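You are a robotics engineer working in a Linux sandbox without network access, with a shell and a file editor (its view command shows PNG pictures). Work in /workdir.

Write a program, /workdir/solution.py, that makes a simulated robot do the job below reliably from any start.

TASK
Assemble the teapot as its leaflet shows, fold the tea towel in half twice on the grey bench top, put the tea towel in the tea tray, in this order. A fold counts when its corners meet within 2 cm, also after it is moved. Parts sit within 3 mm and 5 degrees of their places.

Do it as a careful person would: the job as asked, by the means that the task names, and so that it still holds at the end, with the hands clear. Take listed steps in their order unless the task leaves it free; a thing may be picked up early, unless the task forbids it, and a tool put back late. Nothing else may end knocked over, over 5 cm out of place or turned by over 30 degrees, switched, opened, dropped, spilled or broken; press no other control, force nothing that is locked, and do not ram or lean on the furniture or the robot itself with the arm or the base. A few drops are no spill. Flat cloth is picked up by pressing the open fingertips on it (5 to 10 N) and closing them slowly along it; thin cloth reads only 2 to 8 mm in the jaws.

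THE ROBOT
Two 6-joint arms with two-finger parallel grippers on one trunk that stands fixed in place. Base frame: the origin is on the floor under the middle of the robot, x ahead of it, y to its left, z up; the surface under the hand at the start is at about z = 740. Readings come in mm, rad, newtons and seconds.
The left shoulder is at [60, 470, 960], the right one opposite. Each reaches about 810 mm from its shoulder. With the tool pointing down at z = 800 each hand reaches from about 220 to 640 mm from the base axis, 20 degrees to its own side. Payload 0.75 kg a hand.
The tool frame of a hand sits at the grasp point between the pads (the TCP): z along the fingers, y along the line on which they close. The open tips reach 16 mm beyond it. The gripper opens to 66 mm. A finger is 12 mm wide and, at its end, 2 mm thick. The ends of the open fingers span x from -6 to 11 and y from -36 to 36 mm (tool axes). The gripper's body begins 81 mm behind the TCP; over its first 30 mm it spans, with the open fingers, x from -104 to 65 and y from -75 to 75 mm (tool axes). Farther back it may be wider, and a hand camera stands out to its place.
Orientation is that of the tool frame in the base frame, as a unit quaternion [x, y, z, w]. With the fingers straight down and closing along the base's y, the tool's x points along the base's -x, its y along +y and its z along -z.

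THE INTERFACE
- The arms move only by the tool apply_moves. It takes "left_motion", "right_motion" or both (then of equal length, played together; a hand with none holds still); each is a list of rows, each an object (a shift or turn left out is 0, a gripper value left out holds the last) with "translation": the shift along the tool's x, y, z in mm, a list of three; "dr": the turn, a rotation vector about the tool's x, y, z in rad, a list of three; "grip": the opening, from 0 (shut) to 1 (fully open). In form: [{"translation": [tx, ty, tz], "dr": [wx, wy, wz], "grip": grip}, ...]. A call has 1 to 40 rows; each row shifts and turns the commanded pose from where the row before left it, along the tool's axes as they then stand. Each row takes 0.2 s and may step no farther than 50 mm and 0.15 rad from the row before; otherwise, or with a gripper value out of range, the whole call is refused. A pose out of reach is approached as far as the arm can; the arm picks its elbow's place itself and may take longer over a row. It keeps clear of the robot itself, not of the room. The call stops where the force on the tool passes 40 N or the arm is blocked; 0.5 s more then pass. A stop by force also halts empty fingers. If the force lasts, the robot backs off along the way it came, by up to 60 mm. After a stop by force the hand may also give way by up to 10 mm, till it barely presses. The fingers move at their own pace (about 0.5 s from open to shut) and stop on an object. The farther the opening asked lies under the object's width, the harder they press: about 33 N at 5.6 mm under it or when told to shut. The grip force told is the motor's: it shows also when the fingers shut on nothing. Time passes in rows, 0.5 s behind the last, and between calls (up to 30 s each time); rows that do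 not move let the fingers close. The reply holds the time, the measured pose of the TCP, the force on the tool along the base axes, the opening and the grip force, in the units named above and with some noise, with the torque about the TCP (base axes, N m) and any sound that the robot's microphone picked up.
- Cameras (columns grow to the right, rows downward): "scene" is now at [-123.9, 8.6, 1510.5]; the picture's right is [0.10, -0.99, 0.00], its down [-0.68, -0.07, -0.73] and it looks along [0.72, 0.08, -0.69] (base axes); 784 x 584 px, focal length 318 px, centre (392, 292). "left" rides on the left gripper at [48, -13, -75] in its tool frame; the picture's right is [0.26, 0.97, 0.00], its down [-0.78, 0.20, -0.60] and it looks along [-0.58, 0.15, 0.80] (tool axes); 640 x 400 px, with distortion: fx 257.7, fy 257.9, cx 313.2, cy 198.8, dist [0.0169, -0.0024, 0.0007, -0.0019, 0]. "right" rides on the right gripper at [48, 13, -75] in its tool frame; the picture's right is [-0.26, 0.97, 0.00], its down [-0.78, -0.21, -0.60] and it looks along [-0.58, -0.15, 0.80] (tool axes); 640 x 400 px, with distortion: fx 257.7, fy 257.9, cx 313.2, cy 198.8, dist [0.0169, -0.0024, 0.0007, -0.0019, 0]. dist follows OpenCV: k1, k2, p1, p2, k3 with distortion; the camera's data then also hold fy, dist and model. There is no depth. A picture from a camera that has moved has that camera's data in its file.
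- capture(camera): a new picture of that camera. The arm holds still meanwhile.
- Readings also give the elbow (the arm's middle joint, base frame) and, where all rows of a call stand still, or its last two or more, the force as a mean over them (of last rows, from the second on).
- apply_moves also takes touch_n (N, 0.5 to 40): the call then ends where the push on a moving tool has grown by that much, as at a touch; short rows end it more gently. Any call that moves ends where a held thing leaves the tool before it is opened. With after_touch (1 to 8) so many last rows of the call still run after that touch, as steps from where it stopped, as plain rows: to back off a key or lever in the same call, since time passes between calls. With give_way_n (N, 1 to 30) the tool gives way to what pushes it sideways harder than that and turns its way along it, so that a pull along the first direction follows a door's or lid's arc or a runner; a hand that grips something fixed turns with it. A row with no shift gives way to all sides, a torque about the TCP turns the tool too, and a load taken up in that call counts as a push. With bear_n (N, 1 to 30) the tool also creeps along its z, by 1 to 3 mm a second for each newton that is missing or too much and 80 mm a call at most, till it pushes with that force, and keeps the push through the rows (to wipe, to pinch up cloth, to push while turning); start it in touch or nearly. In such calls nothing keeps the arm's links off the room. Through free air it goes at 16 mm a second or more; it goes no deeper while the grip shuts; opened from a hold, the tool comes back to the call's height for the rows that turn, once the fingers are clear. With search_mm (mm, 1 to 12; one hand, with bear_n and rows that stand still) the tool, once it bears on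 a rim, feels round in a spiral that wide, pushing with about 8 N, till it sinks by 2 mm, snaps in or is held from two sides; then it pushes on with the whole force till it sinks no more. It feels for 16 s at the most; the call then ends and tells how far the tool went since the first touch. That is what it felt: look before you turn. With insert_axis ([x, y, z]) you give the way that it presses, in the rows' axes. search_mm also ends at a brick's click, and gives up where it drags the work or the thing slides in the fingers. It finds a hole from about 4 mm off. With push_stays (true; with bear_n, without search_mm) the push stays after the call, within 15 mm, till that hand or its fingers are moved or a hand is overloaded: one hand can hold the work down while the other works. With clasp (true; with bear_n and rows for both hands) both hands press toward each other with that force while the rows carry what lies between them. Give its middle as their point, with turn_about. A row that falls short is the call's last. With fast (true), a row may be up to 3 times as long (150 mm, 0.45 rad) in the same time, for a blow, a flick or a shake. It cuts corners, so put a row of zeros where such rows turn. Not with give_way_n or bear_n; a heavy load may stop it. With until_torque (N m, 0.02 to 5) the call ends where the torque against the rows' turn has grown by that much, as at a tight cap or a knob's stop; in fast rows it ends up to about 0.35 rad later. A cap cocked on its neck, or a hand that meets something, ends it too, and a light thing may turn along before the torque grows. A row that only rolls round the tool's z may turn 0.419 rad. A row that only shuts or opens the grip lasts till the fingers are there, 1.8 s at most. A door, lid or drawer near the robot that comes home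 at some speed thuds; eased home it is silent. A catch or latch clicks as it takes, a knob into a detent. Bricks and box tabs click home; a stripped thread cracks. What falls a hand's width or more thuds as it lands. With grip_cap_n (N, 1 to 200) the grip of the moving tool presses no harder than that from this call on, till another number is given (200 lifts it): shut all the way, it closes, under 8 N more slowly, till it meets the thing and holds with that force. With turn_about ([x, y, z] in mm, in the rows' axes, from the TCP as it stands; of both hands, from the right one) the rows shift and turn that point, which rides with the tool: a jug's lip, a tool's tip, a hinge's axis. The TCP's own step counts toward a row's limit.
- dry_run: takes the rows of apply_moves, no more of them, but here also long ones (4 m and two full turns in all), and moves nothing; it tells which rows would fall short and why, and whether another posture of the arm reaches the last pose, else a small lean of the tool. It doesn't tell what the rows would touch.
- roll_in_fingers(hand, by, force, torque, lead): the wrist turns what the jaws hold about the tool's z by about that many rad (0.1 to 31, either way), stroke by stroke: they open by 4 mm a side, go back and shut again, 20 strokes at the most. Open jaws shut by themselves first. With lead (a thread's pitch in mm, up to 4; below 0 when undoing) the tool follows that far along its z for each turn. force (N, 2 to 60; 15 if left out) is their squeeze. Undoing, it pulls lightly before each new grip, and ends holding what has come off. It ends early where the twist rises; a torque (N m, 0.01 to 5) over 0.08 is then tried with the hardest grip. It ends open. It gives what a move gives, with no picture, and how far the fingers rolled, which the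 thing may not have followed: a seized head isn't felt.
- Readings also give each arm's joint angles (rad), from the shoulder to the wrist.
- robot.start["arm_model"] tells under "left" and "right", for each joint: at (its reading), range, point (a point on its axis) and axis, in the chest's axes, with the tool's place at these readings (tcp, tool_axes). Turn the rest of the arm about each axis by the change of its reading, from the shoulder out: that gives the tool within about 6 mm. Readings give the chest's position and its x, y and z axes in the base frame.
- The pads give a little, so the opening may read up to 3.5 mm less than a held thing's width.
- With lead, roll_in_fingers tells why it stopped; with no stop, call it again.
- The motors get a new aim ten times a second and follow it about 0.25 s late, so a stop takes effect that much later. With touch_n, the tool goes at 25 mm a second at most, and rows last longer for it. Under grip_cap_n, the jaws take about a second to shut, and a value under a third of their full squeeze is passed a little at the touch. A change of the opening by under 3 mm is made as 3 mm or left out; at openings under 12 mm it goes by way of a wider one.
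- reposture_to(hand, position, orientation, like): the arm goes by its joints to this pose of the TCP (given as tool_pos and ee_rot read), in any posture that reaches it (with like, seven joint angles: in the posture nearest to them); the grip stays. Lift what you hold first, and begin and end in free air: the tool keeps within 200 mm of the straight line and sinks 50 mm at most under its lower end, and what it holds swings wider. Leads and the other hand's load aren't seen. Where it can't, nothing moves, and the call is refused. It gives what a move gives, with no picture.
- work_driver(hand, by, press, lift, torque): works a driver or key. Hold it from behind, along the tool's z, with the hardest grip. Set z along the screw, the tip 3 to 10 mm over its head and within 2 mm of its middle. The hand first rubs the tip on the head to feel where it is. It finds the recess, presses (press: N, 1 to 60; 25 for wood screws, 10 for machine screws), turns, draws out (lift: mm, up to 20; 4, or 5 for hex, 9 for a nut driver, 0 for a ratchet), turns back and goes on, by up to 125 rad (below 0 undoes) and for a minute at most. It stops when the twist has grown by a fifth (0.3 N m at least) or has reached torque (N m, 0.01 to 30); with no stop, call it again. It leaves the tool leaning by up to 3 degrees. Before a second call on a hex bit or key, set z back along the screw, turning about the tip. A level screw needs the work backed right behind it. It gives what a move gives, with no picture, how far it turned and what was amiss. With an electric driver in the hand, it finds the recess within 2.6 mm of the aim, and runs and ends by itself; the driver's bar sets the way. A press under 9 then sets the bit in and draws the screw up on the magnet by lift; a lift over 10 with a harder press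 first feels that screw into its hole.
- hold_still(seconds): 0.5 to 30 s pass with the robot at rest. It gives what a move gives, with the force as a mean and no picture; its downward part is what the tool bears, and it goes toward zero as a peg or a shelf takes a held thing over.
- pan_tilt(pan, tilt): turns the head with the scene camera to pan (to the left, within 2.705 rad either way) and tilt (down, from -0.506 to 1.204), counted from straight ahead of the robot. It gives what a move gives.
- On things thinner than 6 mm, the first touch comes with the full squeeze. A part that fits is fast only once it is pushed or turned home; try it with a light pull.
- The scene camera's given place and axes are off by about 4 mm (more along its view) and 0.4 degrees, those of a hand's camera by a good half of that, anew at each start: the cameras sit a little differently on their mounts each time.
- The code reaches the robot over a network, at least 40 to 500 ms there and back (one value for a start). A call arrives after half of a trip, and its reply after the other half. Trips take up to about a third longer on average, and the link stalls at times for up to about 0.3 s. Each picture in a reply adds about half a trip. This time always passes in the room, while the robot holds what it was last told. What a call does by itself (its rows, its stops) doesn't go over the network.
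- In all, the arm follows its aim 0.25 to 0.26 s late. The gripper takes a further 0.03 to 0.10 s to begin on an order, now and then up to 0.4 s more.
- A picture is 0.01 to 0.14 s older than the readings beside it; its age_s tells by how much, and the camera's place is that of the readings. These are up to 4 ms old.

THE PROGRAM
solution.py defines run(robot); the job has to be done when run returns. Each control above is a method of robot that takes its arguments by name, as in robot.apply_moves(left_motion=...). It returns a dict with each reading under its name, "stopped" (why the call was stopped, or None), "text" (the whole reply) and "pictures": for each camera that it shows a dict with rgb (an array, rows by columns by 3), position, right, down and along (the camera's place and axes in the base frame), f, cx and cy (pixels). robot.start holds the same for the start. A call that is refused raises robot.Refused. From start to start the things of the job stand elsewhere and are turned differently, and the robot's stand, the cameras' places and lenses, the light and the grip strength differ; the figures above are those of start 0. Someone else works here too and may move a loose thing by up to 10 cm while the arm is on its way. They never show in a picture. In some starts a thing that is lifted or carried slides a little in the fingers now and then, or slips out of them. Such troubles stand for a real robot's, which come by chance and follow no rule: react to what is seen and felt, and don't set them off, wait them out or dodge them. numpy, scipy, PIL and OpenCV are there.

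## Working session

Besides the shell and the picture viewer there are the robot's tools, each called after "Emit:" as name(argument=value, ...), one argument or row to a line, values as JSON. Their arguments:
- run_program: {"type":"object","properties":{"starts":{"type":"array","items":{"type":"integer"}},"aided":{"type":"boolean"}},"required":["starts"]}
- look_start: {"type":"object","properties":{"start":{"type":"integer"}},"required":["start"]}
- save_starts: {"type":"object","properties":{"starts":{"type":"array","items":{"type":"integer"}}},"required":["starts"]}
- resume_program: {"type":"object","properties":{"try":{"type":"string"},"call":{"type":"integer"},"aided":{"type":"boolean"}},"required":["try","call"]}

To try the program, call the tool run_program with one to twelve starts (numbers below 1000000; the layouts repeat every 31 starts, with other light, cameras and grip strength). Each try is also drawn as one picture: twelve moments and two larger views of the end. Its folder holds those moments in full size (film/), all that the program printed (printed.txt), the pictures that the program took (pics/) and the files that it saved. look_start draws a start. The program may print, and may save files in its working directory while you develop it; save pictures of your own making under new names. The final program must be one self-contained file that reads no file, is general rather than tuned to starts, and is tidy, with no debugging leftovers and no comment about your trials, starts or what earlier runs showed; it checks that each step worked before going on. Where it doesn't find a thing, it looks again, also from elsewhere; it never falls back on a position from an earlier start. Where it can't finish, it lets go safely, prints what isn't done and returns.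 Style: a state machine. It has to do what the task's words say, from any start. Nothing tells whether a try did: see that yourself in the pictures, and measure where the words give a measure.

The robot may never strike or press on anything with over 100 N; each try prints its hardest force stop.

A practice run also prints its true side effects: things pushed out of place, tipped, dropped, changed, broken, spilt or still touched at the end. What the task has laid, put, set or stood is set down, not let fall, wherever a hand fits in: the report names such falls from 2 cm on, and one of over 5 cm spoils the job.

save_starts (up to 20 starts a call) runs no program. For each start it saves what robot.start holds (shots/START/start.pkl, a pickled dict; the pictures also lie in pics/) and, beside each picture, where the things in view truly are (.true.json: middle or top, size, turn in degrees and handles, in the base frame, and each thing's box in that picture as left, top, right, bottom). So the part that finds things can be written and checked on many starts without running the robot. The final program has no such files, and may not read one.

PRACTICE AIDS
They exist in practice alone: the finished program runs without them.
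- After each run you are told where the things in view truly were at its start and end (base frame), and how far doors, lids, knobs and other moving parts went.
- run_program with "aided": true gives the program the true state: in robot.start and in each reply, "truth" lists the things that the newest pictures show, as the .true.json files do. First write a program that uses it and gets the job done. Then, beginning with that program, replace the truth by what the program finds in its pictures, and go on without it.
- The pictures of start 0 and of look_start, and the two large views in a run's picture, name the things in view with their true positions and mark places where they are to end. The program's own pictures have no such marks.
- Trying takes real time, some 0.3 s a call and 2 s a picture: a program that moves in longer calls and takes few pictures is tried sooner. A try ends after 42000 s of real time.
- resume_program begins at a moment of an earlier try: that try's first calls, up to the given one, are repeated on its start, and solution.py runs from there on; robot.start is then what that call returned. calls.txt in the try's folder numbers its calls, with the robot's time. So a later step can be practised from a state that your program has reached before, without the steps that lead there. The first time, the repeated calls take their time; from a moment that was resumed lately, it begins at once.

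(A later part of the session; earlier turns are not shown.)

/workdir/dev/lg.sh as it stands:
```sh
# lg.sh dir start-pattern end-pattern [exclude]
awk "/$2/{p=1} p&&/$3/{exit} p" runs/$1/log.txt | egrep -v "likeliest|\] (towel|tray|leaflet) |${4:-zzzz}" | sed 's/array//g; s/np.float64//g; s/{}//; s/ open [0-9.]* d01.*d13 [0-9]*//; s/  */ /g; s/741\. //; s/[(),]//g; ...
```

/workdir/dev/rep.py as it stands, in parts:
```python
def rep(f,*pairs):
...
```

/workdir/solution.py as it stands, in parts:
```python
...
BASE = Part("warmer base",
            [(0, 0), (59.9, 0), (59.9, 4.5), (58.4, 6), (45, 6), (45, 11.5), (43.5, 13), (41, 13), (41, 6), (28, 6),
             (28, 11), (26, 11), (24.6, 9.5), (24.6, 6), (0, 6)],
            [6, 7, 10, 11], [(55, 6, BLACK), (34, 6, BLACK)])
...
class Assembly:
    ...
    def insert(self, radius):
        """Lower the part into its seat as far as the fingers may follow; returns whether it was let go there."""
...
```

```bash
cd /workdir && sh dev/lg.sh 079_start308 "left the tool" "plan lid" "STATE|around (lid|teapot)" | head -24 | cut -c1-150; python dev/tw3.py runs/078* runs/079* | sed 's/ w[0-9].*see/ see/' | cut -c1-90
```

```text
279 TEXT ['stopped in row 8 left hand: the held thing left the tool; the commanded pose is now the measured one']
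279 FAILED stopped in row 8 left hand: the held thing left the tool; the commanded pose is now the measured one 
282 around strainer 0.30 [ 691 -261 740 ] 0.00 -139 TRUE [423 398 767] z [729 805] tilt 85 yaw -10.0
282 stray 0.80 [430 385 740]
282 fallen 0.49 [433 429 764] 85.29 -104 TRUE [423 398 767] z [729 805] tilt 85 yaw -10.0
282 plan strainer left [290 3.5 ] [65 -28 -63 -30]
285 seen strainer 0.39 [432 429 764] 85.25 -101 TRUE [423 398 767] z [729 805] tilt 85 yaw -10.0
293 hold strainer 56.50 0.22 [434 429 832] 86.14 [-0.9 1.6 -1. ] TRUE [424 400 834] z [798 869] tilt 85 yaw -11.0
295 hold strainer 56.50 0.37 [294 3.4 786] 85.89 [-1.4 2.3 -0.5] TRUE [277 33.0 789] z [753 825] tilt 86 yaw -151
300 FAILED no hand can stand the strainer up 
303 around strainer 0.32 [ 689 -259 740 ] 0.00 38.05 TRUE [277 32.0 768] z [731 804] tilt 85 yaw -151
303 stray 0.77 [285 35. 740]
303 fallen 0.50 [293 6.2 765] 85.31 120 TRUE [277 32.0 768] z [731 804] tilt 85 yaw -151
303 plan strainer left [290 4.5 ] [-51 18 27 -45]
306 seen strainer 0.72 [295 3. 765] 85.20 120 TRUE [277 32.0 768] z [731 804] tilt 85 yaw -151
315 hold strainer 56.50 0.57 [293 4.7 833] 85.29 [ 1.5 0.7 -0.6] TRUE [276 33.0 836] z [800 873] tilt 85 yaw -150
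318 hold strainer 56.50 0.49 [292 4.4 769 ] 20.67 [ 0.2 -0.1 0.3] TRUE [279 0.0 799] z [753 844] tilt 21 yaw -91.0
323 plan strainer left None [-63 0 -23 0]
327 seen strainer 0.68 [303 14.9 740] 0.02 150 TRUE [301 15.0 774] z [741 808] tilt 0 yaw -82.0
336 hold strainer 57.00 0.62 [302 17.5 751] 0.51 [-0.3 0. -0. ] TRUE [301 18.0 785] z [751 819] tilt 1 yaw -82.0
338 hold strainer 57.00 0.60 [465 298 927] 0.11 [ 0.2 -0.1 -0. ] TRUE [465 298 961] z [927 995] tilt 0 yaw -41.0
338 stack? 0.92 0.95 [-1. 0.3 -0. ]
340 hold strainer 57.00 0.57 [494 287 897] 0.29 [ 0.1 -0.1 -0.1] TRUE [493 288 931] z [897 965] tilt 0 yaw -41.0
346 lowered [-0.9 0. 0.4] 48 [ 1.7 -0.4 1.1]
078_start294 pre[[6,-1],[5,1],[-1,-1]] see[[-1,2],[-1,4],[-2,5]] =9
078_start295 pre[[6,-1],[1,-7],[1,-5]] see[[-1,1],[1,2],[0,2]] =6
078_start296 pre[[5,0],[5,-6],[3,-4]] see[[-1,2],[-1,2],[-1,3]] =15
078_start297 pre[[6,0],[4,0],[1,1]] see[[0,1],[0,2],[-1,5]] =8
078_start298 pre[[7,0],[6,-2],[4,0]] see[[-2,1],[0,1],[1,2]] =14
078_start299 pre[[7,-1],[7,-3],[4,-4]] see[[-1,1],[1,3],[1,5]] =9
078_start300 pre[[6,-2],[4,-7],[0,-11]] see[[-2,3],[-2,5],[-8,8]] =12
078_start301 pre[[6,-1],[-4,-3],[-5,-3]] see[[1,2],[2,4],[2,7]] =10
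078_start302 pre[[6,0],[10,0],[9,-1]] see[[-1,1],[-1,4],[-1,6]] =11
078_start303 pre[[6,0],[3,-4],[0,-2]] see[[-1,1],[-1,3],[0,3]] =5
078_start304 pre[[4,-2],[3,-3],[-2,-5]] see[[0,2],[1,3],[-5,3]] =11
078_start305 pre[[5,-1],[2,-2],[-1,-1]] see[[0,0],[-2,0],[-2,2]] =9
079_start306 pre[[6,-4],[13,-3],[11,-3]] see[[-2,2],[1,5],[-4,7]] =14
079_start307 pre[[5,-2],[5,-2],[1,-3]] see[[-2,3],[0,4],[2,5]] =6
079_start308 pre[[7,0],[-1,-6],[-2,-6]] see[[1,1],[0,2],[0,6]] =15
079_start309 pre[[7,0],[-3,-9],[-4,-7]] see[[0,1],[1,2],[-5,3]] =17
079_start310 pre[[7,-2],[9,-1],[6,-3]] see[[-1,2],[-2,3],[-9,7]] =11
079_start311 pre[[9,-2],[3,3],[-1,4]] see[[12,0],[13,1],[15,1]] =28
079_start312 pre[[4,-2],[-3,-10],[-6,-9]] see[[0,1],[0,4],[-1,6]] =16
079_start313 pre[[5,-2],[1,-5],[0,-5]] see[[-1,2],[0,2],[1,5]] =14
079_start314 pre[[2,-3],[-1,-5],[-2,-2]] see[[10,2],[9,4],[9,5]] =18
079_start320 pre[[5,-1],[6,-1],[1,-3]] see[[-1,1],[-1,3],[1,7]] =6
079_start321 pre[[5,-3],[-1,-6],[-2,-5]] see[[-1,2],[0,2],[1,3]] =6
079_start322 pre[[6,-3],[-1,-4],[-3,0]] see[[-1,5],[0,5],[0,5]] =9
```

```bash
cd /workdir && python - <<'E'
import sys;sys.path.insert(0,'dev')
from rep import rep
rep('75','> 2.2 or fit.socket is BASE','> 3.5 or fit.socket is BASE')
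E
rm -rf dev/src_079; cp -r src dev/src_079; python build.py final; python dev/lint.py; awk 'length>120' solution.py; grep -n -i "dbg\|truth\|open(\|pickle\|start [0-9]\|trial" solution.py; wc -l solution.py; grep -v "#DBG" src/82_handwork.py; grep -v "#DBG" src/80_cloth.py
```

```text
undefined set()
once []
attrs set()
782:    trials = np.mgrid[nearest:830:30, -720:721:30, -most_turned:most_turned + 1:10].reshape(3, -1).T
784:        outlines = np.array([shape @ rot_z(yaw * DEG).T + [x, y, BENCH] for x, y, yaw in trials])
786:        trials = trials[best] + np.mgrid[-4:5, -4:5, -4:5].reshape(3, -1).T * [1, 1, 0.3] * margin / 4
2164 solution.py
# ---------------------------------------------------------------- handling the towel

TWO_LAYERS = 2.0    # Jaws shut on two layers of the towel read more than this.


def holds_cloth(arm):
    return 0.8 < arm.opening < 16


def pressing(point, axes):
    """The pose with the fingertips' lower corners at a point."""
    return tips_at(point + 6 * abs(axes[2, 0]) * UP, axes)


def leeway(arm, poses, opening, obstacles):
    """The least room round the hand in these poses; below zero if one is out of reach."""
    if not all(map(arm.reaches, poses)):
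        return -100.0
    return min(room(arm, pose, opening, obstacles) for pose in poses)


def first_ample(options, measure, ample):
    """The first option that measures this much, or else the best of them."""
    best = -np.inf, None
    for option in options:
        value = measure(option)
        if value > best[0]:
            best = value, option
        if value >= ample:
            break
    return best


def glide(cloth, goal, footprints):
    """The places that the cloth passes on its way to the goal, bowed so as to keep clear of things."""
    shift, turn = goal.middle - cloth.middle, wrap(goal.angle - cloth.angle)
    shares = np.linspace(0, 1, int(max(length(shift) / 25, abs(turn) / 0.15)) + 2)

    def way(bow):
        return [Cloth(cloth.middle + shift * t + bow * 4 * t * (1 - t), cloth.angle + turn * t, cloth.size)
                for t in shares]

    return way(max(np.mgrid[-100:101:20, -100:101:20, 0:1].reshape(3, -1).T, key=lambda bow: sum(
        min(place.clearance(footprints), 20) for place in way(bow)) - length(bow) / 10))


class Handwork:
    """Pressing, sliding and pinching cloth."""

    GAP, SPREAD = 48, 56    # the jaws' opening before a pinch, and while sliding

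    def __init__(self, worker):
        self.worker, self.bench = worker, worker.bench

    def easiest(self, arm, choices):
        """The first of these sets of poses that leaves the elbow well bent and the hand free, or else the best."""
        obstacles = self.bench.obstacles()
        return first_ample(choices, lambda poses: min(
            min(arm.inverse(pose)[2] / DEG - 38, room(arm, pose, self.GAP, obstacles) - 16) for pose in poses), 0)[1]

    def look_at(self, arm, pose, points):
        """A picture from near this pose, taken where the fingers do not hide the points."""
        view, obstacles = self.worker.hand_view(arm), self.bench.obstacles()
        points = np.concatenate([point + SQUARE * [size, size, 0] for point in points for size in (10, 30)])
        ahead = unit(at_height(-pose[1][:, 0], 0))

        def shown(pose):
            share = view.shows(view.tool[0] + (points - pose[0]) @ pose[1] @ view.tool[1].T).mean()
            return share + min(leeway(arm, [pose], arm.opening, obstacles) / 15 - 1, 0)

        poses = ((pose[0] + far * ahead + high * UP, pose[1]) for high in (0, 40) for far in (0, 25, 50, 75, -25))
        self.worker.travel(arm, first_ample(poses, shown, 1)[1])
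        return self.worker.hand_view(arm)

    def press(self, poses):
        self.worker.together({arm: raised(pose, 15) for arm, pose in poses.items()}, step=12)
        self.worker.together({arm: raised(pose, 1.5) for arm, pose in poses.items()}, step=3)
        self.worker.press(list(poses), 7)

    def shut(self, arms, steps, drift=0.0):
        """Close the jaws slowly on the cloth. drift: how much of their travel the hand follows sideways."""
        gap = max(arm.opening for arm in arms)
        shifts = {arm: drift * gap * arm.pose[1][:, 1] for arm in arms}
        with suppress(StepFailed):      # Cloth that buckles between the jaws stops the call as a lost thing would.
            self.worker.stroke(shifts, np.linspace(gap, 0, steps + 1)[1:])
        self.worker.grip(arms, 0, grip_cap_n=200)

    @staticmethod
    def check_hold(arms):
        if not all(map(holds_cloth, arms)):
            raise StepFailed("the tea towel is not in the fingers")

    def pinch(self, poses, drift=0.0):
        self.press(poses)
        self.shut(list(poses), int(max(arm.opening for arm in poses) / 3.2), drift)
        self.check_hold(poses)

    def let_go(self):
        """Lower any cloth that the hands hold as far as there is room, open them and lift them clear."""
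        worker, obstacles = self.worker, self.bench.obstacles()
        arms = [arm for arm in worker.arms if not arm.parked]
        if any(map(holds_cloth, arms)):
            drops = np.arange(0, min(tips_of(arm.pose)[2] for arm in arms) - BENCH - 20, 10)
            drop = max(takewhile(lambda drop: all(leeway(arm, [raised(arm.pose, -drop)], self.GAP, obstacles) > 12
                                                  for arm in arms), drops), default=0)
            worker.together({arm: raised(arm.pose, -drop) for arm in arms}, step=12)
        if arms:
            worker.grip(arms, 20, 32, 44)
            worker.together({arm: raised(arm.pose, 60) for arm in arms}, step=12)

    def strokes_of(self, arm, places, spots):
        """The ways in which a hand can press on a spot of the cloth and go along with it, longest first."""
        obstacles, halfway = self.bench.obstacles(), places[len(places) // 2]

        def poses(spot, turn):
            lean = 0
            for place in places:
                heading = bearing(halfway.point(*spot) - arm.shoulder) + turn * DEG + place.angle - halfway.angle
                for lean in range(lean, 46, 5):
                    pose = pressing(place.point(*spot), tool_axes(heading, lean * DEG))
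                    if arm.reaches(raised(pose, 50)) and leeway(arm, [pose], self.SPREAD, obstacles) > 15:
                        yield pose
                        break
                else:
                    return

        turns = sorted(range(-105, 106, 15), key=abs)
        return sorted((list(poses(spot, turn)) for spot in spots for turn in turns), key=len, reverse=True)

    def strokes(self, cloth, goal):
        """Each hand's poses for sliding the cloth. One hand pulls it; the strip takes both, which keep it taut."""
        left, right = self.worker.arms
        places = glide(cloth, goal, self.bench.footprints())

        def apart(pair):
            return room(left, pair[0], self.SPREAD, hand_points(pair[1], self.SPREAD)) > 15

        if cloth.size == STRIP:
            spreads = np.linspace(0, 3 + cloth.ridge / 2, len(places))
            near, far = ([place.shifted(sign * spread * place.along) for place, spread in zip(places, spreads)]
                         for sign in (-1, 1))
            pairs = product(self.strokes_of(left, near, [(-150, 0), (-120, 0)])[:20],
                            self.strokes_of(right, far, [(110, 0), (110, -32), (85, -32), (60, -32)])[:12])
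            both = first_ample((list(takewhile(apart, zip(*pair))) for pair in pairs), len, len(places))[1]
            strokes = dict(zip((left, right), zip(*both)))
        else:
            lead = np.sign((goal.middle - cloth.middle) @ cloth.along)
            spots = [(spot * lead, 0) for spot in ((130, 90, 50) if cloth.size == FLAT else (0, 30, -30))]
            options = [(arm, self.strokes_of(arm, places, spots)[0]) for arm in (right, left)]
            strokes = dict([max(options, key=lambda option: len(option[1]))])
        if not strokes or min(map(len, strokes.values())) < 2:
            raise StepFailed("no hand can slide the tea towel")
        return strokes, places[min(map(len, strokes.values())) - 1]

    def slide(self, cloth, goal):
        """Push the cloth toward the goal under the fingertips, as far as one stroke goes; returns where that is."""
        worker = self.worker
        strokes, reached = self.strokes(cloth, goal)
        worker.grip(list(strokes), self.SPREAD)
        for arm, poses in strokes.items():
            worker.travel(arm, raised(poses[0], 45))
        self.press({arm: poses[0] for arm, poses in strokes.items()})
        worker.together(*in_step({arm: [raised(pose, arm.pose[0][2] - poses[0][0][2] - 2) for pose in poses[1:]]
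                                  for arm, poses in strokes.items()}), step=10)
        worker.together({arm: raised(arm.pose, 50) for arm in strokes}, step=12)
        return reached
# ---------------------------------------------------------------- seeing the towel

FLAT, STRIP, PACKET = (402.0, 282.0), (402.0, 134.0), (196.0, 136.0)


class Cloth(namedtuple("Cloth", "middle angle size ridge splay", defaults=[0.0, 0.0])):
    """The towel as a rectangle. ridge: how much of its length is rucked up; splay: how far its layers fan out.

    Seen along its angle, the first crease is its left side and the second its near end.
    """

    @property
    def along(self):
        return direction(self.angle)

    @property
    def across(self):
        return direction(self.angle + np.pi / 2)

    def point(self, along, across, height=0.0):
        return self.middle + along * self.along + across * self.across + height * UP

    def corner(self, along, across):
        return self.point(along * self.size[0] / 2, across * self.size[1] / 2)

    def shifted(self, by):
        return self._replace(middle=self.middle + at_height(by, 0))

    def is_near(self, other, distance, angle):
        return (length(self.middle - other.middle) < distance and abs(wrap(self.angle - other.angle)) < angle
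                and self.ridge < 6)

    def clearance(self, points):
        """The distance to the nearest of the points; below zero where one lies under the cloth."""
        beyond = abs((points - self.middle) @ rot_z(self.angle))[:, :2] - np.array(self.size) / 2
        return (length(np.maximum(beyond, 0)) + np.minimum(beyond.max(1), 0)).min()


def redness(view, points):
    """How much the towel's red shows at a grid of points, from -1 to 1, and 0 where they are hidden."""
    shade = view.colour_at(points) @ [0, 1, -1]
    return (np.clip(shade / 0.25 - 1, -1, 1) * view.shows(points)).astype(np.float32)


def towel_outline(view, height):
    """Points round the largest patch of the towel's colour, taken to lie at this height."""
    grid = np.mgrid[200:900:2, -680:680:2, height:height + 0.5][..., 0].transpose(1, 2, 0)
    red = cv2.morphologyEx((redness(view, grid) > 0.2).astype(np.uint8), cv2.MORPH_OPEN, np.ones((3, 3)))
    outlines = cv2.findContours(cv2.morphologyEx(red, cv2.MORPH_CLOSE, np.ones((27, 27))), cv2.RETR_EXTERNAL,
                                cv2.CHAIN_APPROX_NONE)[0]
    if not outlines:
        raise StepFailed("the tea towel is not to be seen")
    columns, rows = max(outlines, key=cv2.contourArea)[:, 0].T
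    return grid[rows, columns]


def find_towel(view, bench, angle):
    """The towel in the shape that its outline has, facing the nearer way to this angle."""
    floor = TRAY_FLOOR if inset(bench.tray, towel_outline(view, BENCH + 4).mean(0)) > 25 else BENCH
    points = towel_outline(view, floor + 4)[:, :2].astype(np.float32)
    middle, sides, turn = cv2.minAreaRect(points)
    turn = (turn + 90 * (sides[0] < sides[1])) * DEG
    filled = cv2.contourArea(points) / (np.prod(sides) + 1)
    for size in (FLAT, STRIP, PACKET):
        cloth = Cloth(at_height(middle, floor + CLOTH), angle + wrap(turn - angle, np.pi), size)
        excess = np.sort(sides)[::-1] - size
        if size == FLAT and points[:, 0].min() < SIGHT_LINE[0, 0]:
            hidden = np.clip(6 - excess[1], 0, 60)
            cloth, excess = cloth.shifted(-hidden / 2 * cloth.across), excess + [0, hidden]
        if size == STRIP:
            cloth = cloth._replace(ridge=np.clip(3 - excess[0], 0, 60))
        if filled > 0.7 and excess.min() + cloth.ridge > -25 and excess.max() < 60:
            return cloth._replace(splay=min(sides) - FLAT[1] / 2)
    raise StepFailed("the tea towel does not lie smooth")


def find_corner(view, cloth, along, across, reach=30, height=1.0, least=0.55):
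    """The cloth moved so that this corner of it lies where the picture shows it."""
    deep, wide, margin = 20, 45, 12
    wedge = np.pad(np.ones((deep, wide), np.float32), (margin, 0), constant_values=-1)
    steps = np.mgrid[-reach - margin:reach + deep, -reach - margin:reach + wide].transpose(1, 2, 0) + 0.5
    inward = np.array([-along * cloth.along, -across * cloth.across])
    red = redness(view, cloth.corner(along, across) + height * UP + steps @ inward)
    _, merit, _, spot = cv2.minMaxLoc(cv2.matchTemplate(red, wedge, cv2.TM_CCORR) / wedge.size)
    best = cloth.shifted((np.array(spot[::-1]) - reach) @ inward)
    if merit < least:
        raise StepFailed("a corner of the tea towel is not where it was")
    return best
```

```bash
cd /workdir && sed -i 's/\btrials\b/guesses/g' src/50_bench.py && python build.py final && python dev/lint.py; awk 'length>120' solution.py; python -c "import solution; print(solution.run)"; md5sum solution.py; cp solution.py dev/final_080.py
```

```text
undefined set()
once []
attrs set()
<function run at 0x7f6f147b32e0>
f80fe33def5221967485551b5a84ebe6  solution.py
```

Emit:
run_program(
  starts=[1000,1001,1002,1003,1004,1005,1006,1007,1008,1009,1010,1011],
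)

```text
start 1000: the program ran to its end; ended at 894 s after 429 calls; force stops 0; side effects: none; picture: runs/080_start1000/film.png
truly, at the start (base frame, mm): teapot warmer base middle [431.0, 325.0, 746.0], turned -92.0 degrees; candle dish middle [668.0, -172.0, 746.0], turned 175.0 degrees; tealight middle [679.0, -254.0, 748.0], turned 100.0 degrees; warmer ring middle [532.0, 453.0, 762.0], turned 90.0 degrees; enamel teapot middle [277.0, 340.0, 786.0], turned -82.0 degrees; tea strainer middle [586.0, 260.0, 773.0], turned 126.0 degrees; teapot lid middle [600.0, -397.0, 756.0], turned -158.0 degrees; tea towel middle [342.0, -10.0, 741.0], its own corners [[184.0, -207.0, 741.0], [465.0, -223.0, 741.0], [493.0, 179.0, 741.0], [212.0, 194.0, 744.0]], 100% lying open; grey bench top top [550.0, 0.0, 740.0], turned -90.0 degrees; tray top [371.0, -353.0, 746.0], turned -88.0 degrees
truly, at the end (base frame, mm): teapot warmer base middle [431.0, 325.0, 746.0], turned -92.0 degrees; warmer ring middle [430.0, 325.0, 768.0], turned 73.0 degrees; enamel teapot middle [430.0, 325.0, 831.0], turned 178.0 degrees; tea strainer middle [430.0, 325.0, 855.0], turned 142.0 degrees; teapot lid middle [431.0, 325.0, 897.0], turned -72.0 degrees; tea towel middle [380.0, -347.0, 750.0], its own corners [[284.0, -276.0, 749.0], [289.0, -275.0, 747.0], [290.0, -275.0, 751.0], [289.0, -273.0, 749.0]], 27% lying open; grey bench top top [550.0, 0.0, 740.0], turned -90.0 degrees; tray top [371.0, -353.0, 746.0], turned -88.0 degrees
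All done.

start 1001: the program ran to its end; ended at 1007 s after 490 calls; force stops 0; side effects: none; picture: runs/080_start1001/film.png
truly, at the start (base frame, mm): teapot warmer base middle [526.0, 275.0, 746.0], turned -172.0 degrees; candle dish middle [643.0, -465.0, 746.0], turned -85.0 degrees; tealight middle [607.0, -210.0, 748.0], turned 31.0 degrees; warmer ring middle [685.0, 412.0, 762.0], turned 33.0 degrees; enamel teapot middle [358.0, 295.0, 786.0], turned -101.0 degrees; tea strainer middle [504.0, 442.0, 773.0], turned -16.0 degrees; teapot lid middle [631.0, -320.0, 756.0], turned 115.0 degrees; tea towel middle [413.0, -59.0, 741.0], its own corners [[260.0, -260.0, 741.0], [541.0, -269.0, 741.0], [559.0, 133.0, 741.0], [278.0, 142.0, 744.0]], 100% lying open; grey bench top top [600.0, -50.0, 740.0], turned -90.0 degrees; tray top [384.0, -427.0, 746.0], turned -96.0 degrees; tea tray middle [384.0, -427.0, 749.0], turned -96.0 degrees
truly, at the end (base frame, mm): teapot warmer base middle [526.0, 275.0, 746.0], turned -172.0 degrees; warmer ring middle [527.0, 276.0, 768.0], turned -42.0 degrees; enamel teapot middle [526.0, 276.0, 831.0], turned 180.0 degrees; tea strainer middle [526.0, 276.0, 855.0], turned -35.0 degrees; teapot lid middle [526.0, 275.0, 897.0], turned -169.0 degrees; tea towel middle [387.0, -422.0, 750.0], its own corners [[299.0, -347.0, 747.0], [306.0, -346.0, 747.0], [309.0, -353.0, 770.0], [301.0, -345.0, 748.0]], 27% lying open; grey bench top top [600.0, -50.0, 740.0], turned -90.0 degrees; tray top [384.0, -427.0, 746.0], turned -96.0 degrees; tea tray middle [384.0, -427.0, 749.0], turned -96.0 degrees
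hand_over: stopped in row 8 (right hand): the held thing left the tool; the commanded pose is now the measured one
pick_part: stopped in row 6 (left hand): the held thing left the tool; the commanded pose is now the measured one
All done.

start 1002: the program ran to its end; ended at 1058 s after 458 calls; force stops 0; side effects: none; picture: runs/080_start1002/film.png
truly, at the start (base frame, mm): teapot warmer base middle [452.0, 294.0, 746.0], turned -59.0 degrees; candle dish middle [612.0, -87.0, 746.0], turned -159.0 degrees; tealight middle [538.0, -407.0, 748.0], turned 102.0 degrees; warmer ring middle [435.0, 462.0, 762.0], turned 16.0 degrees; enamel teapot middle [288.0, 416.0, 786.0], turned -89.0 degrees; tea strainer middle [619.0, 282.0, 773.0], turned -158.0 degrees; teapot lid middle [548.0, -303.0, 756.0], turned 25.0 degrees; tea towel middle [367.0, 10.0, 741.0], its own corners [[225.0, -199.0, 741.0], [506.0, -192.0, 741.0], [503.0, 210.0, 741.0], [221.0, 203.0, 744.0]], 100% lying open; grey bench top top [550.0, 0.0, 740.0], turned -90.0 degrees; tray top [322.0, -326.0, 746.0], turned -90.0 degrees; tea tray middle [322.0, -326.0, 749.0], turned -90.0 degrees
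truly, at the end (base frame, mm): teapot warmer base middle [452.0, 294.0, 746.0], turned -59.0 degrees; warmer ring middle [452.0, 294.0, 768.0], turned -10.0 degrees; enamel teapot middle [453.0, 294.0, 831.0], turned 179.0 degrees; tea strainer middle [453.0, 294.0, 855.0], turned -163.0 degrees; teapot lid middle [453.0, 294.0, 897.0], turned 116.0 degrees; tea towel middle [334.0, -319.0, 750.0], its own corners [[247.0, -238.0, 748.0], [254.0, -237.0, 747.0], [253.0, -242.0, 752.0], [247.0, -239.0, 749.0]], 27% lying open; grey bench top top [550.0, 0.0, 740.0], turned -90.0 degrees; tray top [322.0, -326.0, 746.0], turned -90.0 degrees
All done.

start 1003: the program ran to its end; ended at 915 s after 435 calls; force stops 0; side effects: none; picture: runs/080_start1003/film.png
truly, at the start (base frame, mm): teapot warmer base middle [525.0, 490.0, 746.0], turned -65.0 degrees; candle dish middle [544.0, -56.0, 746.0], turned -173.0 degrees; tealight middle [623.0, 127.0, 748.0], turned 75.0 degrees; warmer ring middle [615.0, 712.0, 762.0], turned 11.0 degrees; enamel teapot middle [253.0, 528.0, 786.0], turned 76.0 degrees; tea strainer middle [481.0, 635.0, 773.0], turned 27.0 degrees; teapot lid middle [471.0, -335.0, 756.0], turned -98.0 degrees; tea towel middle [385.0, 201.0, 741.0], its own corners [[236.0, -4.0, 742.0], [518.0, -6.0, 741.0], [527.0, 397.0, 741.0], [245.0, 399.0, 744.0]], 100% lying open; grey bench top top [550.0, 200.0, 740.0], turned -90.0 degrees; tray top [335.0, -148.0, 746.0], turned -92.0 degrees
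truly, at the end (base frame, mm): teapot warmer base middle [525.0, 490.0, 746.0], turned -65.0 degrees; warmer ring middle [524.0, 490.0, 768.0], turned -39.0 degrees; enamel teapot middle [524.0, 491.0, 831.0], turned 0.0 degrees; tea strainer middle [525.0, 491.0, 855.0], turned 8.0 degrees; teapot lid middle [525.0, 491.0, 897.0], turned -8.0 degrees; tea towel middle [334.0, -143.0, 750.0], its own corners [[238.0, -73.0, 750.0], [242.0, -73.0, 747.0], [246.0, -72.0, 754.0], [246.0, -70.0, 751.0]], 27% lying open; grey bench top top [550.0, 200.0, 740.0], turned -90.0 degrees; tray top [335.0, -148.0, 746.0], turned -92.0 degrees
All done.

start 1004: the program ran to its end; ended at 899 s after 433 calls; force stops 0; side effects: none; picture: runs/080_start1004/film.png
truly, at the start (base frame, mm): teapot warmer base middle [492.0, 349.0, 746.0], turned -116.0 degrees; candle dish middle [615.0, 22.0, 746.0], turned -83.0 degrees; tealight middle [616.0, -94.0, 748.0], turned 94.0 degrees; warmer ring middle [566.0, 573.0, 762.0], turned -157.0 degrees; enamel teapot middle [322.0, 425.0, 786.0], turned -91.0 degrees; tea strainer middle [452.0, 526.0, 773.0], turned -83.0 degrees; teapot lid middle [664.0, -460.0, 756.0], turned 72.0 degrees; tea towel middle [435.0, 51.0, 741.0], its own corners [[286.0, -154.0, 742.0], [568.0, -156.0, 741.0], [577.0, 247.0, 741.0], [295.0, 249.0, 744.0]], 100% lying open; grey bench top top [600.0, 50.0, 740.0], turned -90.0 degrees; tray top [375.0, -272.0, 746.0], turned -87.0 degrees
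truly, at the end (base frame, mm): teapot warmer base middle [492.0, 349.0, 746.0], turned -116.0 degrees; warmer ring middle [491.0, 349.0, 768.0], turned 176.0 degrees; enamel teapot middle [492.0, 350.0, 831.0], turned 179.0 degrees; tea strainer middle [492.0, 350.0, 855.0], turned -107.0 degrees; teapot lid middle [492.0, 349.0, 897.0], turned -179.0 degrees; tea towel middle [375.0, -269.0, 750.0], its own corners [[271.0, -205.0, 749.0], [280.0, -205.0, 747.0], [282.0, -208.0, 752.0], [276.0, -208.0, 750.0]], 27% lying open; grey bench top top [600.0, 50.0, 740.0], turned -90.0 degrees; tray top [375.0, -272.0, 746.0], turned -87.0 degrees
All done.

start 1005: the program ran to its end; ended at 1044 s after 476 calls; force stops 0; side effects: none; picture: runs/080_start1005/film.png
truly, at the start (base frame, mm): teapot warmer base middle [535.0, 355.0, 746.0], turned -75.0 degrees; candle dish middle [581.0, -249.0, 746.0], turned -135.0 degrees; tealight middle [619.0, -162.0, 748.0], turned -42.0 degrees; warmer ring middle [643.0, 562.0, 762.0], turned -27.0 degrees; enamel teapot middle [351.0, 380.0, 786.0], turned -74.0 degrees; tea strainer middle [453.0, 603.0, 773.0], turned 159.0 degrees; teapot lid middle [585.0, -343.0, 756.0], turned 22.0 degrees; tea towel middle [399.0, 53.0, 741.0], its own corners [[265.0, -161.0, 741.0], [545.0, -144.0, 741.0], [527.0, 258.0, 741.0], [246.0, 241.0, 743.0]], 100% lying open; grey bench top top [600.0, 50.0, 740.0], turned -90.0 degrees; tray top [391.0, -301.0, 746.0], turned -93.0 degrees; tea tray middle [391.0, -301.0, 749.0], turned -93.0 degrees
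truly, at the end (base frame, mm): teapot warmer base middle [535.0, 355.0, 746.0], turned -75.0 degrees; warmer ring middle [534.0, 354.0, 768.0], turned -69.0 degrees; enamel teapot middle [535.0, 356.0, 831.0], turned 180.0 degrees; tea strainer middle [536.0, 355.0, 855.0], turned 127.0 degrees; teapot lid middle [536.0, 355.0, 897.0], turned 119.0 degrees; tea towel middle [391.0, -297.0, 750.0], its own corners [[301.0, -225.0, 749.0], [304.0, -226.0, 747.0], [302.0, -226.0, 752.0], [296.0, -226.0, 750.0]], 28% lying open; grey bench top top [600.0, 50.0, 740.0], turned -90.0 degrees; tray top [391.0, -301.0, 746.0], turned -93.0 degrees
All done.

start 1006: the program ran to its end; ended at 1145 s after 487 calls; force stops 0; side effects: none; picture: runs/080_start1006/film.png
truly, at the start (base frame, mm): teapot warmer base middle [594.0, 262.0, 746.0], turned -177.0 degrees; candle dish middle [656.0, -136.0, 746.0], turned 19.0 degrees; tealight middle [759.0, -390.0, 748.0], turned 161.0 degrees; warmer ring middle [571.0, 498.0, 762.0], turned -63.0 degrees; enamel teapot middle [326.0, 302.0, 786.0], turned -80.0 degrees; tea strainer middle [425.0, 519.0, 773.0], turned -10.0 degrees; teapot lid middle [640.0, -254.0, 756.0], turned -170.0 degrees; tea towel middle [435.0, -49.0, 741.0], its own corners [[286.0, -254.0, 742.0], [568.0, -256.0, 741.0], [577.0, 147.0, 741.0], [295.0, 149.0, 744.0]], 100% lying open; grey bench top top [600.0, -50.0, 740.0], turned -90.0 degrees; tray top [421.0, -378.0, 746.0], turned -91.0 degrees
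truly, at the end (base frame, mm): teapot warmer base middle [594.0, 262.0, 746.0], turned -177.0 degrees; warmer ring middle [593.0, 262.0, 768.0], turned -91.0 degrees; enamel teapot middle [595.0, 262.0, 831.0], turned 180.0 degrees; tea strainer middle [595.0, 261.0, 855.0], turned -36.0 degrees; teapot lid middle [595.0, 261.0, 897.0], turned -91.0 degrees; tea towel middle [419.0, -371.0, 750.0], its own corners [[323.0, -296.0, 749.0], [331.0, -296.0, 747.0], [331.0, -304.0, 752.0], [329.0, -301.0, 750.0]], 27% lying open; grey bench top top [600.0, -50.0, 740.0], turned -90.0 degrees; tray top [421.0, -378.0, 746.0], turned -91.0 degrees
pick_part: stopped in row 6 (left hand): the held thing left the tool; the commanded pose is now the measured one
All done.

start 1007: the program ran to its end; ended at 1019 s after 463 calls; force stops 0; side effects: none; picture: runs/080_start1007/film.png
truly, at the start (base frame, mm): teapot warmer base middle [439.0, 345.0, 746.0], turned -5.0 degrees; candle dish middle [554.0, -118.0, 746.0], turned 101.0 degrees; tealight middle [561.0, -231.0, 748.0], turned 138.0 degrees; warmer ring middle [544.0, 502.0, 762.0], turned -105.0 degrees; enamel teapot middle [257.0, 368.0, 786.0], turned -88.0 degrees; tea strainer middle [397.0, 517.0, 773.0], turned -123.0 degrees; teapot lid middle [634.0, -397.0, 756.0], turned -74.0 degrees; tea towel middle [385.0, 51.0, 741.0], its own corners [[236.0, -154.0, 742.0], [518.0, -156.0, 741.0], [527.0, 247.0, 741.0], [245.0, 249.0, 744.0]], 100% lying open; grey bench top top [550.0, 50.0, 740.0], turned -90.0 degrees; tray top [341.0, -276.0, 746.0], turned -84.0 degrees; teapot leaflet middle [747.0, 328.0, 873.0], turned -87.0 degrees
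truly, at the end (base frame, mm): teapot warmer base middle [439.0, 345.0, 746.0], turned -5.0 degrees; warmer ring middle [439.0, 345.0, 768.0], turned -125.0 degrees; enamel teapot middle [439.0, 345.0, 831.0], turned 178.0 degrees; tea strainer middle [439.0, 344.0, 855.0], turned -144.0 degrees; teapot lid middle [440.0, 344.0, 897.0], turned 22.0 degrees; tea towel middle [348.0, -275.0, 750.0], its own corners [[251.0, -208.0, 749.0], [257.0, -209.0, 747.0], [253.0, -212.0, 751.0], [246.0, -211.0, 749.0]], 27% lying open; grey bench top top [550.0, 50.0, 740.0], turned -90.0 degrees; tray top [341.0, -276.0, 746.0], turned -84.0 degrees
hand_over: stopped in row 7 (right hand): the held thing left the tool; the commanded pose is now the measured one
All done.

start 1008: the program ran to its end; ended at 1047 s after 480 calls; force stops 0; side effects: none; picture: runs/080_start1008/film.png
truly, at the start (base frame, mm): teapot warmer base middle [522.0, 301.0, 746.0], turned -57.0 degrees; candle dish middle [621.0, -113.0, 746.0], turned -37.0 degrees; tealight middle [668.0, -352.0, 748.0], turned 43.0 degrees; warmer ring middle [605.0, 514.0, 762.0], turned -173.0 degrees; enamel teapot middle [309.0, 396.0, 786.0], turned -87.0 degrees; tea strainer middle [479.0, 461.0, 773.0], turned 159.0 degrees; teapot lid middle [595.0, -461.0, 756.0], turned 149.0 degrees; tea towel middle [391.0, -21.0, 741.0], its own corners [[244.0, -226.0, 741.0], [525.0, -227.0, 741.0], [531.0, 175.0, 741.0], [250.0, 176.0, 743.0]], 100% lying open; grey bench top top [550.0, 0.0, 740.0], turned -90.0 degrees; tray top [334.0, -352.0, 746.0], turned -98.0 degrees; tea tray middle [334.0, -352.0, 749.0], turned -98.0 degrees
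truly, at the end (base frame, mm): teapot warmer base middle [522.0, 301.0, 746.0], turned -57.0 degrees; warmer ring middle [522.0, 302.0, 768.0], turned 160.0 degrees; enamel teapot middle [521.0, 303.0, 831.0], turned 180.0 degrees; tea strainer middle [522.0, 303.0, 855.0], turned 142.0 degrees; teapot lid middle [521.0, 304.0, 897.0], turned -125.0 degrees; tea towel middle [344.0, -352.0, 750.0], its own corners [[270.0, -260.0, 748.0], [275.0, -260.0, 747.0], [275.0, -261.0, 751.0], [272.0, -258.0, 749.0]], 27% lying open; grey bench top top [550.0, 0.0, 740.0], turned -90.0 degrees; tray top [334.0, -352.0, 746.0], turned -98.0 degrees
go_to_part: the teapot is not where it was
seat_part: stopped in row 7 (left hand): the held thing left the tool; the commanded pose is now the measured one
All done.

start 1009: the program ran to its end; ended at 935 s after 450 calls; force stops 0; side effects: none; picture: runs/080_start1009/film.png
truly, at the start (base frame, mm): teapot warmer base middle [611.0, 353.0, 746.0], turned 84.0 degrees; candle dish middle [737.0, -279.0, 746.0], turned -118.0 degrees; tealight middle [647.0, -98.0, 748.0], turned -150.0 degrees; warmer ring middle [574.0, 534.0, 762.0], turned -158.0 degrees; enamel teapot middle [326.0, 433.0, 786.0], turned -85.0 degrees; tea strainer middle [461.0, 518.0, 773.0], turned -95.0 degrees; teapot lid middle [647.0, -495.0, 756.0], turned -93.0 degrees; tea towel middle [435.0, 51.0, 741.0], its own corners [[286.0, -154.0, 742.0], [568.0, -156.0, 741.0], [577.0, 247.0, 741.0], [295.0, 249.0, 744.0]], 100% lying open; grey bench top top [600.0, 50.0, 740.0], turned -90.0 degrees; tray top [390.0, -284.0, 746.0], turned -84.0 degrees
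truly, at the end (base frame, mm): teapot warmer base middle [611.0, 353.0, 746.0], turned 84.0 degrees; warmer ring middle [610.0, 353.0, 768.0], turned 126.0 degrees; enamel teapot middle [610.0, 353.0, 831.0], turned -164.0 degrees; tea strainer middle [610.0, 353.0, 855.0], turned -114.0 degrees; teapot lid middle [610.0, 354.0, 897.0], turned 13.0 degrees; tea towel middle [400.0, -272.0, 750.0], its own corners [[302.0, -201.0, 749.0], [307.0, -202.0, 747.0], [311.0, -205.0, 752.0], [309.0, -200.0, 750.0]], 27% lying open; grey bench top top [600.0, 50.0, 740.0], turned -90.0 degrees; tray top [390.0, -284.0, 746.0], turned -84.0 degrees
go_to_part: the warmer ring is not where it was
All done.

start 1010: the program ran to its end; ended at 964 s after 439 calls; force stops 0; side effects: none; picture: runs/080_start1010/film.png
truly, at the start (base frame, mm): teapot warmer base middle [506.0, 309.0, 746.0], turned 39.0 degrees; candle dish middle [389.0, -526.0, 746.0], turned 17.0 degrees; tealight middle [650.0, -307.0, 748.0], turned 134.0 degrees; warmer ring middle [496.0, 531.0, 762.0], turned -19.0 degrees; enamel teapot middle [316.0, 357.0, 786.0], turned -101.0 degrees; tea strainer middle [355.0, 525.0, 773.0], turned 101.0 degrees; teapot lid middle [723.0, -214.0, 756.0], turned 25.0 degrees; tea towel middle [351.0, 12.0, 741.0], its own corners [[204.0, -194.0, 741.0], [486.0, -194.0, 741.0], [491.0, 208.0, 741.0], [210.0, 209.0, 744.0]], 100% lying open; grey bench top top [550.0, 0.0, 740.0], turned -90.0 degrees; tray top [369.0, -339.0, 746.0], turned -94.0 degrees
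truly, at the end (base frame, mm): teapot warmer base middle [506.0, 309.0, 746.0], turned 39.0 degrees; warmer ring middle [504.0, 309.0, 768.0], turned -49.0 degrees; enamel teapot middle [506.0, 309.0, 831.0], turned 177.0 degrees; tea strainer middle [505.0, 309.0, 855.0], turned 71.0 degrees; teapot lid middle [505.0, 310.0, 897.0], turned 161.0 degrees; tea towel middle [366.0, -335.0, 750.0], its own corners [[270.0, -260.0, 749.0], [276.0, -261.0, 747.0], [281.0, -262.0, 752.0], [277.0, -259.0, 750.0]], 27% lying open; grey bench top top [550.0, 0.0, 740.0], turned -90.0 degrees; tray top [369.0, -339.0, 746.0], turned -94.0 degrees
All done.

start 1011: the program ran to its end; ended at 900 s after 441 calls; force stops 0; side effects: none; picture: runs/080_start1011/film.png
truly, at the start (base frame, mm): teapot warmer base middle [499.0, 242.0, 746.0], turned -80.0 degrees; candle dish middle [614.0, -101.0, 746.0], turned -106.0 degrees; tealight middle [628.0, -295.0, 748.0], turned -111.0 degrees; warmer ring middle [637.0, 284.0, 762.0], turned 87.0 degrees; enamel teapot middle [319.0, 336.0, 786.0], turned -93.0 degrees; tea strainer middle [518.0, 369.0, 773.0], turned 123.0 degrees; teapot lid middle [753.0, -448.0, 756.0], turned 83.0 degrees; tea towel middle [435.0, -49.0, 741.0], its own corners [[286.0, -254.0, 742.0], [568.0, -256.0, 741.0], [577.0, 147.0, 741.0], [295.0, 149.0, 744.0]], 100% lying open; grey bench top top [600.0, -50.0, 740.0], turned -90.0 degrees; tray top [410.0, -398.0, 746.0], turned -109.0 degrees; tea tray middle [410.0, -398.0, 749.0], turned -109.0 degrees
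truly, at the end (base frame, mm): teapot warmer base middle [499.0, 242.0, 746.0], turned -80.0 degrees; warmer ring middle [499.0, 242.0, 768.0], turned 37.0 degrees; enamel teapot middle [499.0, 242.0, 831.0], turned -179.0 degrees; tea strainer middle [498.0, 242.0, 855.0], turned 169.0 degrees; teapot lid middle [499.0, 243.0, 897.0], turned 169.0 degrees; tea towel middle [422.0, -397.0, 750.0], its own corners [[362.0, -294.0, 749.0], [365.0, -296.0, 747.0], [368.0, -299.0, 752.0], [366.0, -295.0, 750.0]], 28% lying open; grey bench top top [600.0, -50.0, 740.0], turned -90.0 degrees; tray top [410.0, -398.0, 746.0], turned -109.0 degrees
All done.
```

```bash
cd /workdir && md5sum solution.py dev/final_080.py && ls runs | tail -15 && ls runs/080_start1001 runs/080_start1001/film && ls runs/080_start1001/pics | tail -40 && cat runs/080_start1001/printed.txt
```

```text
f80fe33def5221967485551b5a84ebe6  solution.py
f80fe33def5221967485551b5a84ebe6  dev/final_080.py
079_start320
079_start321
079_start322
080_start1000
080_start1001
080_start1002
080_start1003
080_start1004
080_start1005
080_start1006
080_start1007
080_start1008
080_start1009
080_start1010
080_start1011
runs/080_start1001:
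calls.txt
film
film.png
pics
printed.txt
solution.py

runs/080_start1001/film:
00_0s.png
01_50s.png
02_98s.png
03_158s.png
04_220s.png
05_316s.png
06_435s.png
07_591s.png
08_720s.png
09_862s.png
10_984s.png
11_1007s.png
416_scene.json
416_scene.png
418_left.json
418_left.png
420_left.json
420_left.png
421_right.json
421_right.png
423_right.json
423_right.png
432_left.json
432_left.png
433_right.json
433_right.png
442_scene.json
442_scene.png
457_scene.json
457_scene.png
459_left.json
459_left.png
461_left.json
461_left.png
474_right.json
474_right.png
482_right.json
482_right.png
492_scene.json
492_scene.png
505_scene.json
505_scene.png
507_right.json
507_right.png
509_right.json
509_right.png
525_scene.json
525_scene.png
535_scene.json
535_scene.png
537_scene.json
537_scene.png
hand_over: stopped in row 8 (right hand): the held thing left the tool; the commanded pose is now the measured one
pick_part: stopped in row 6 (left hand): the held thing left the tool; the commanded pose is now the measured one
All done.
```

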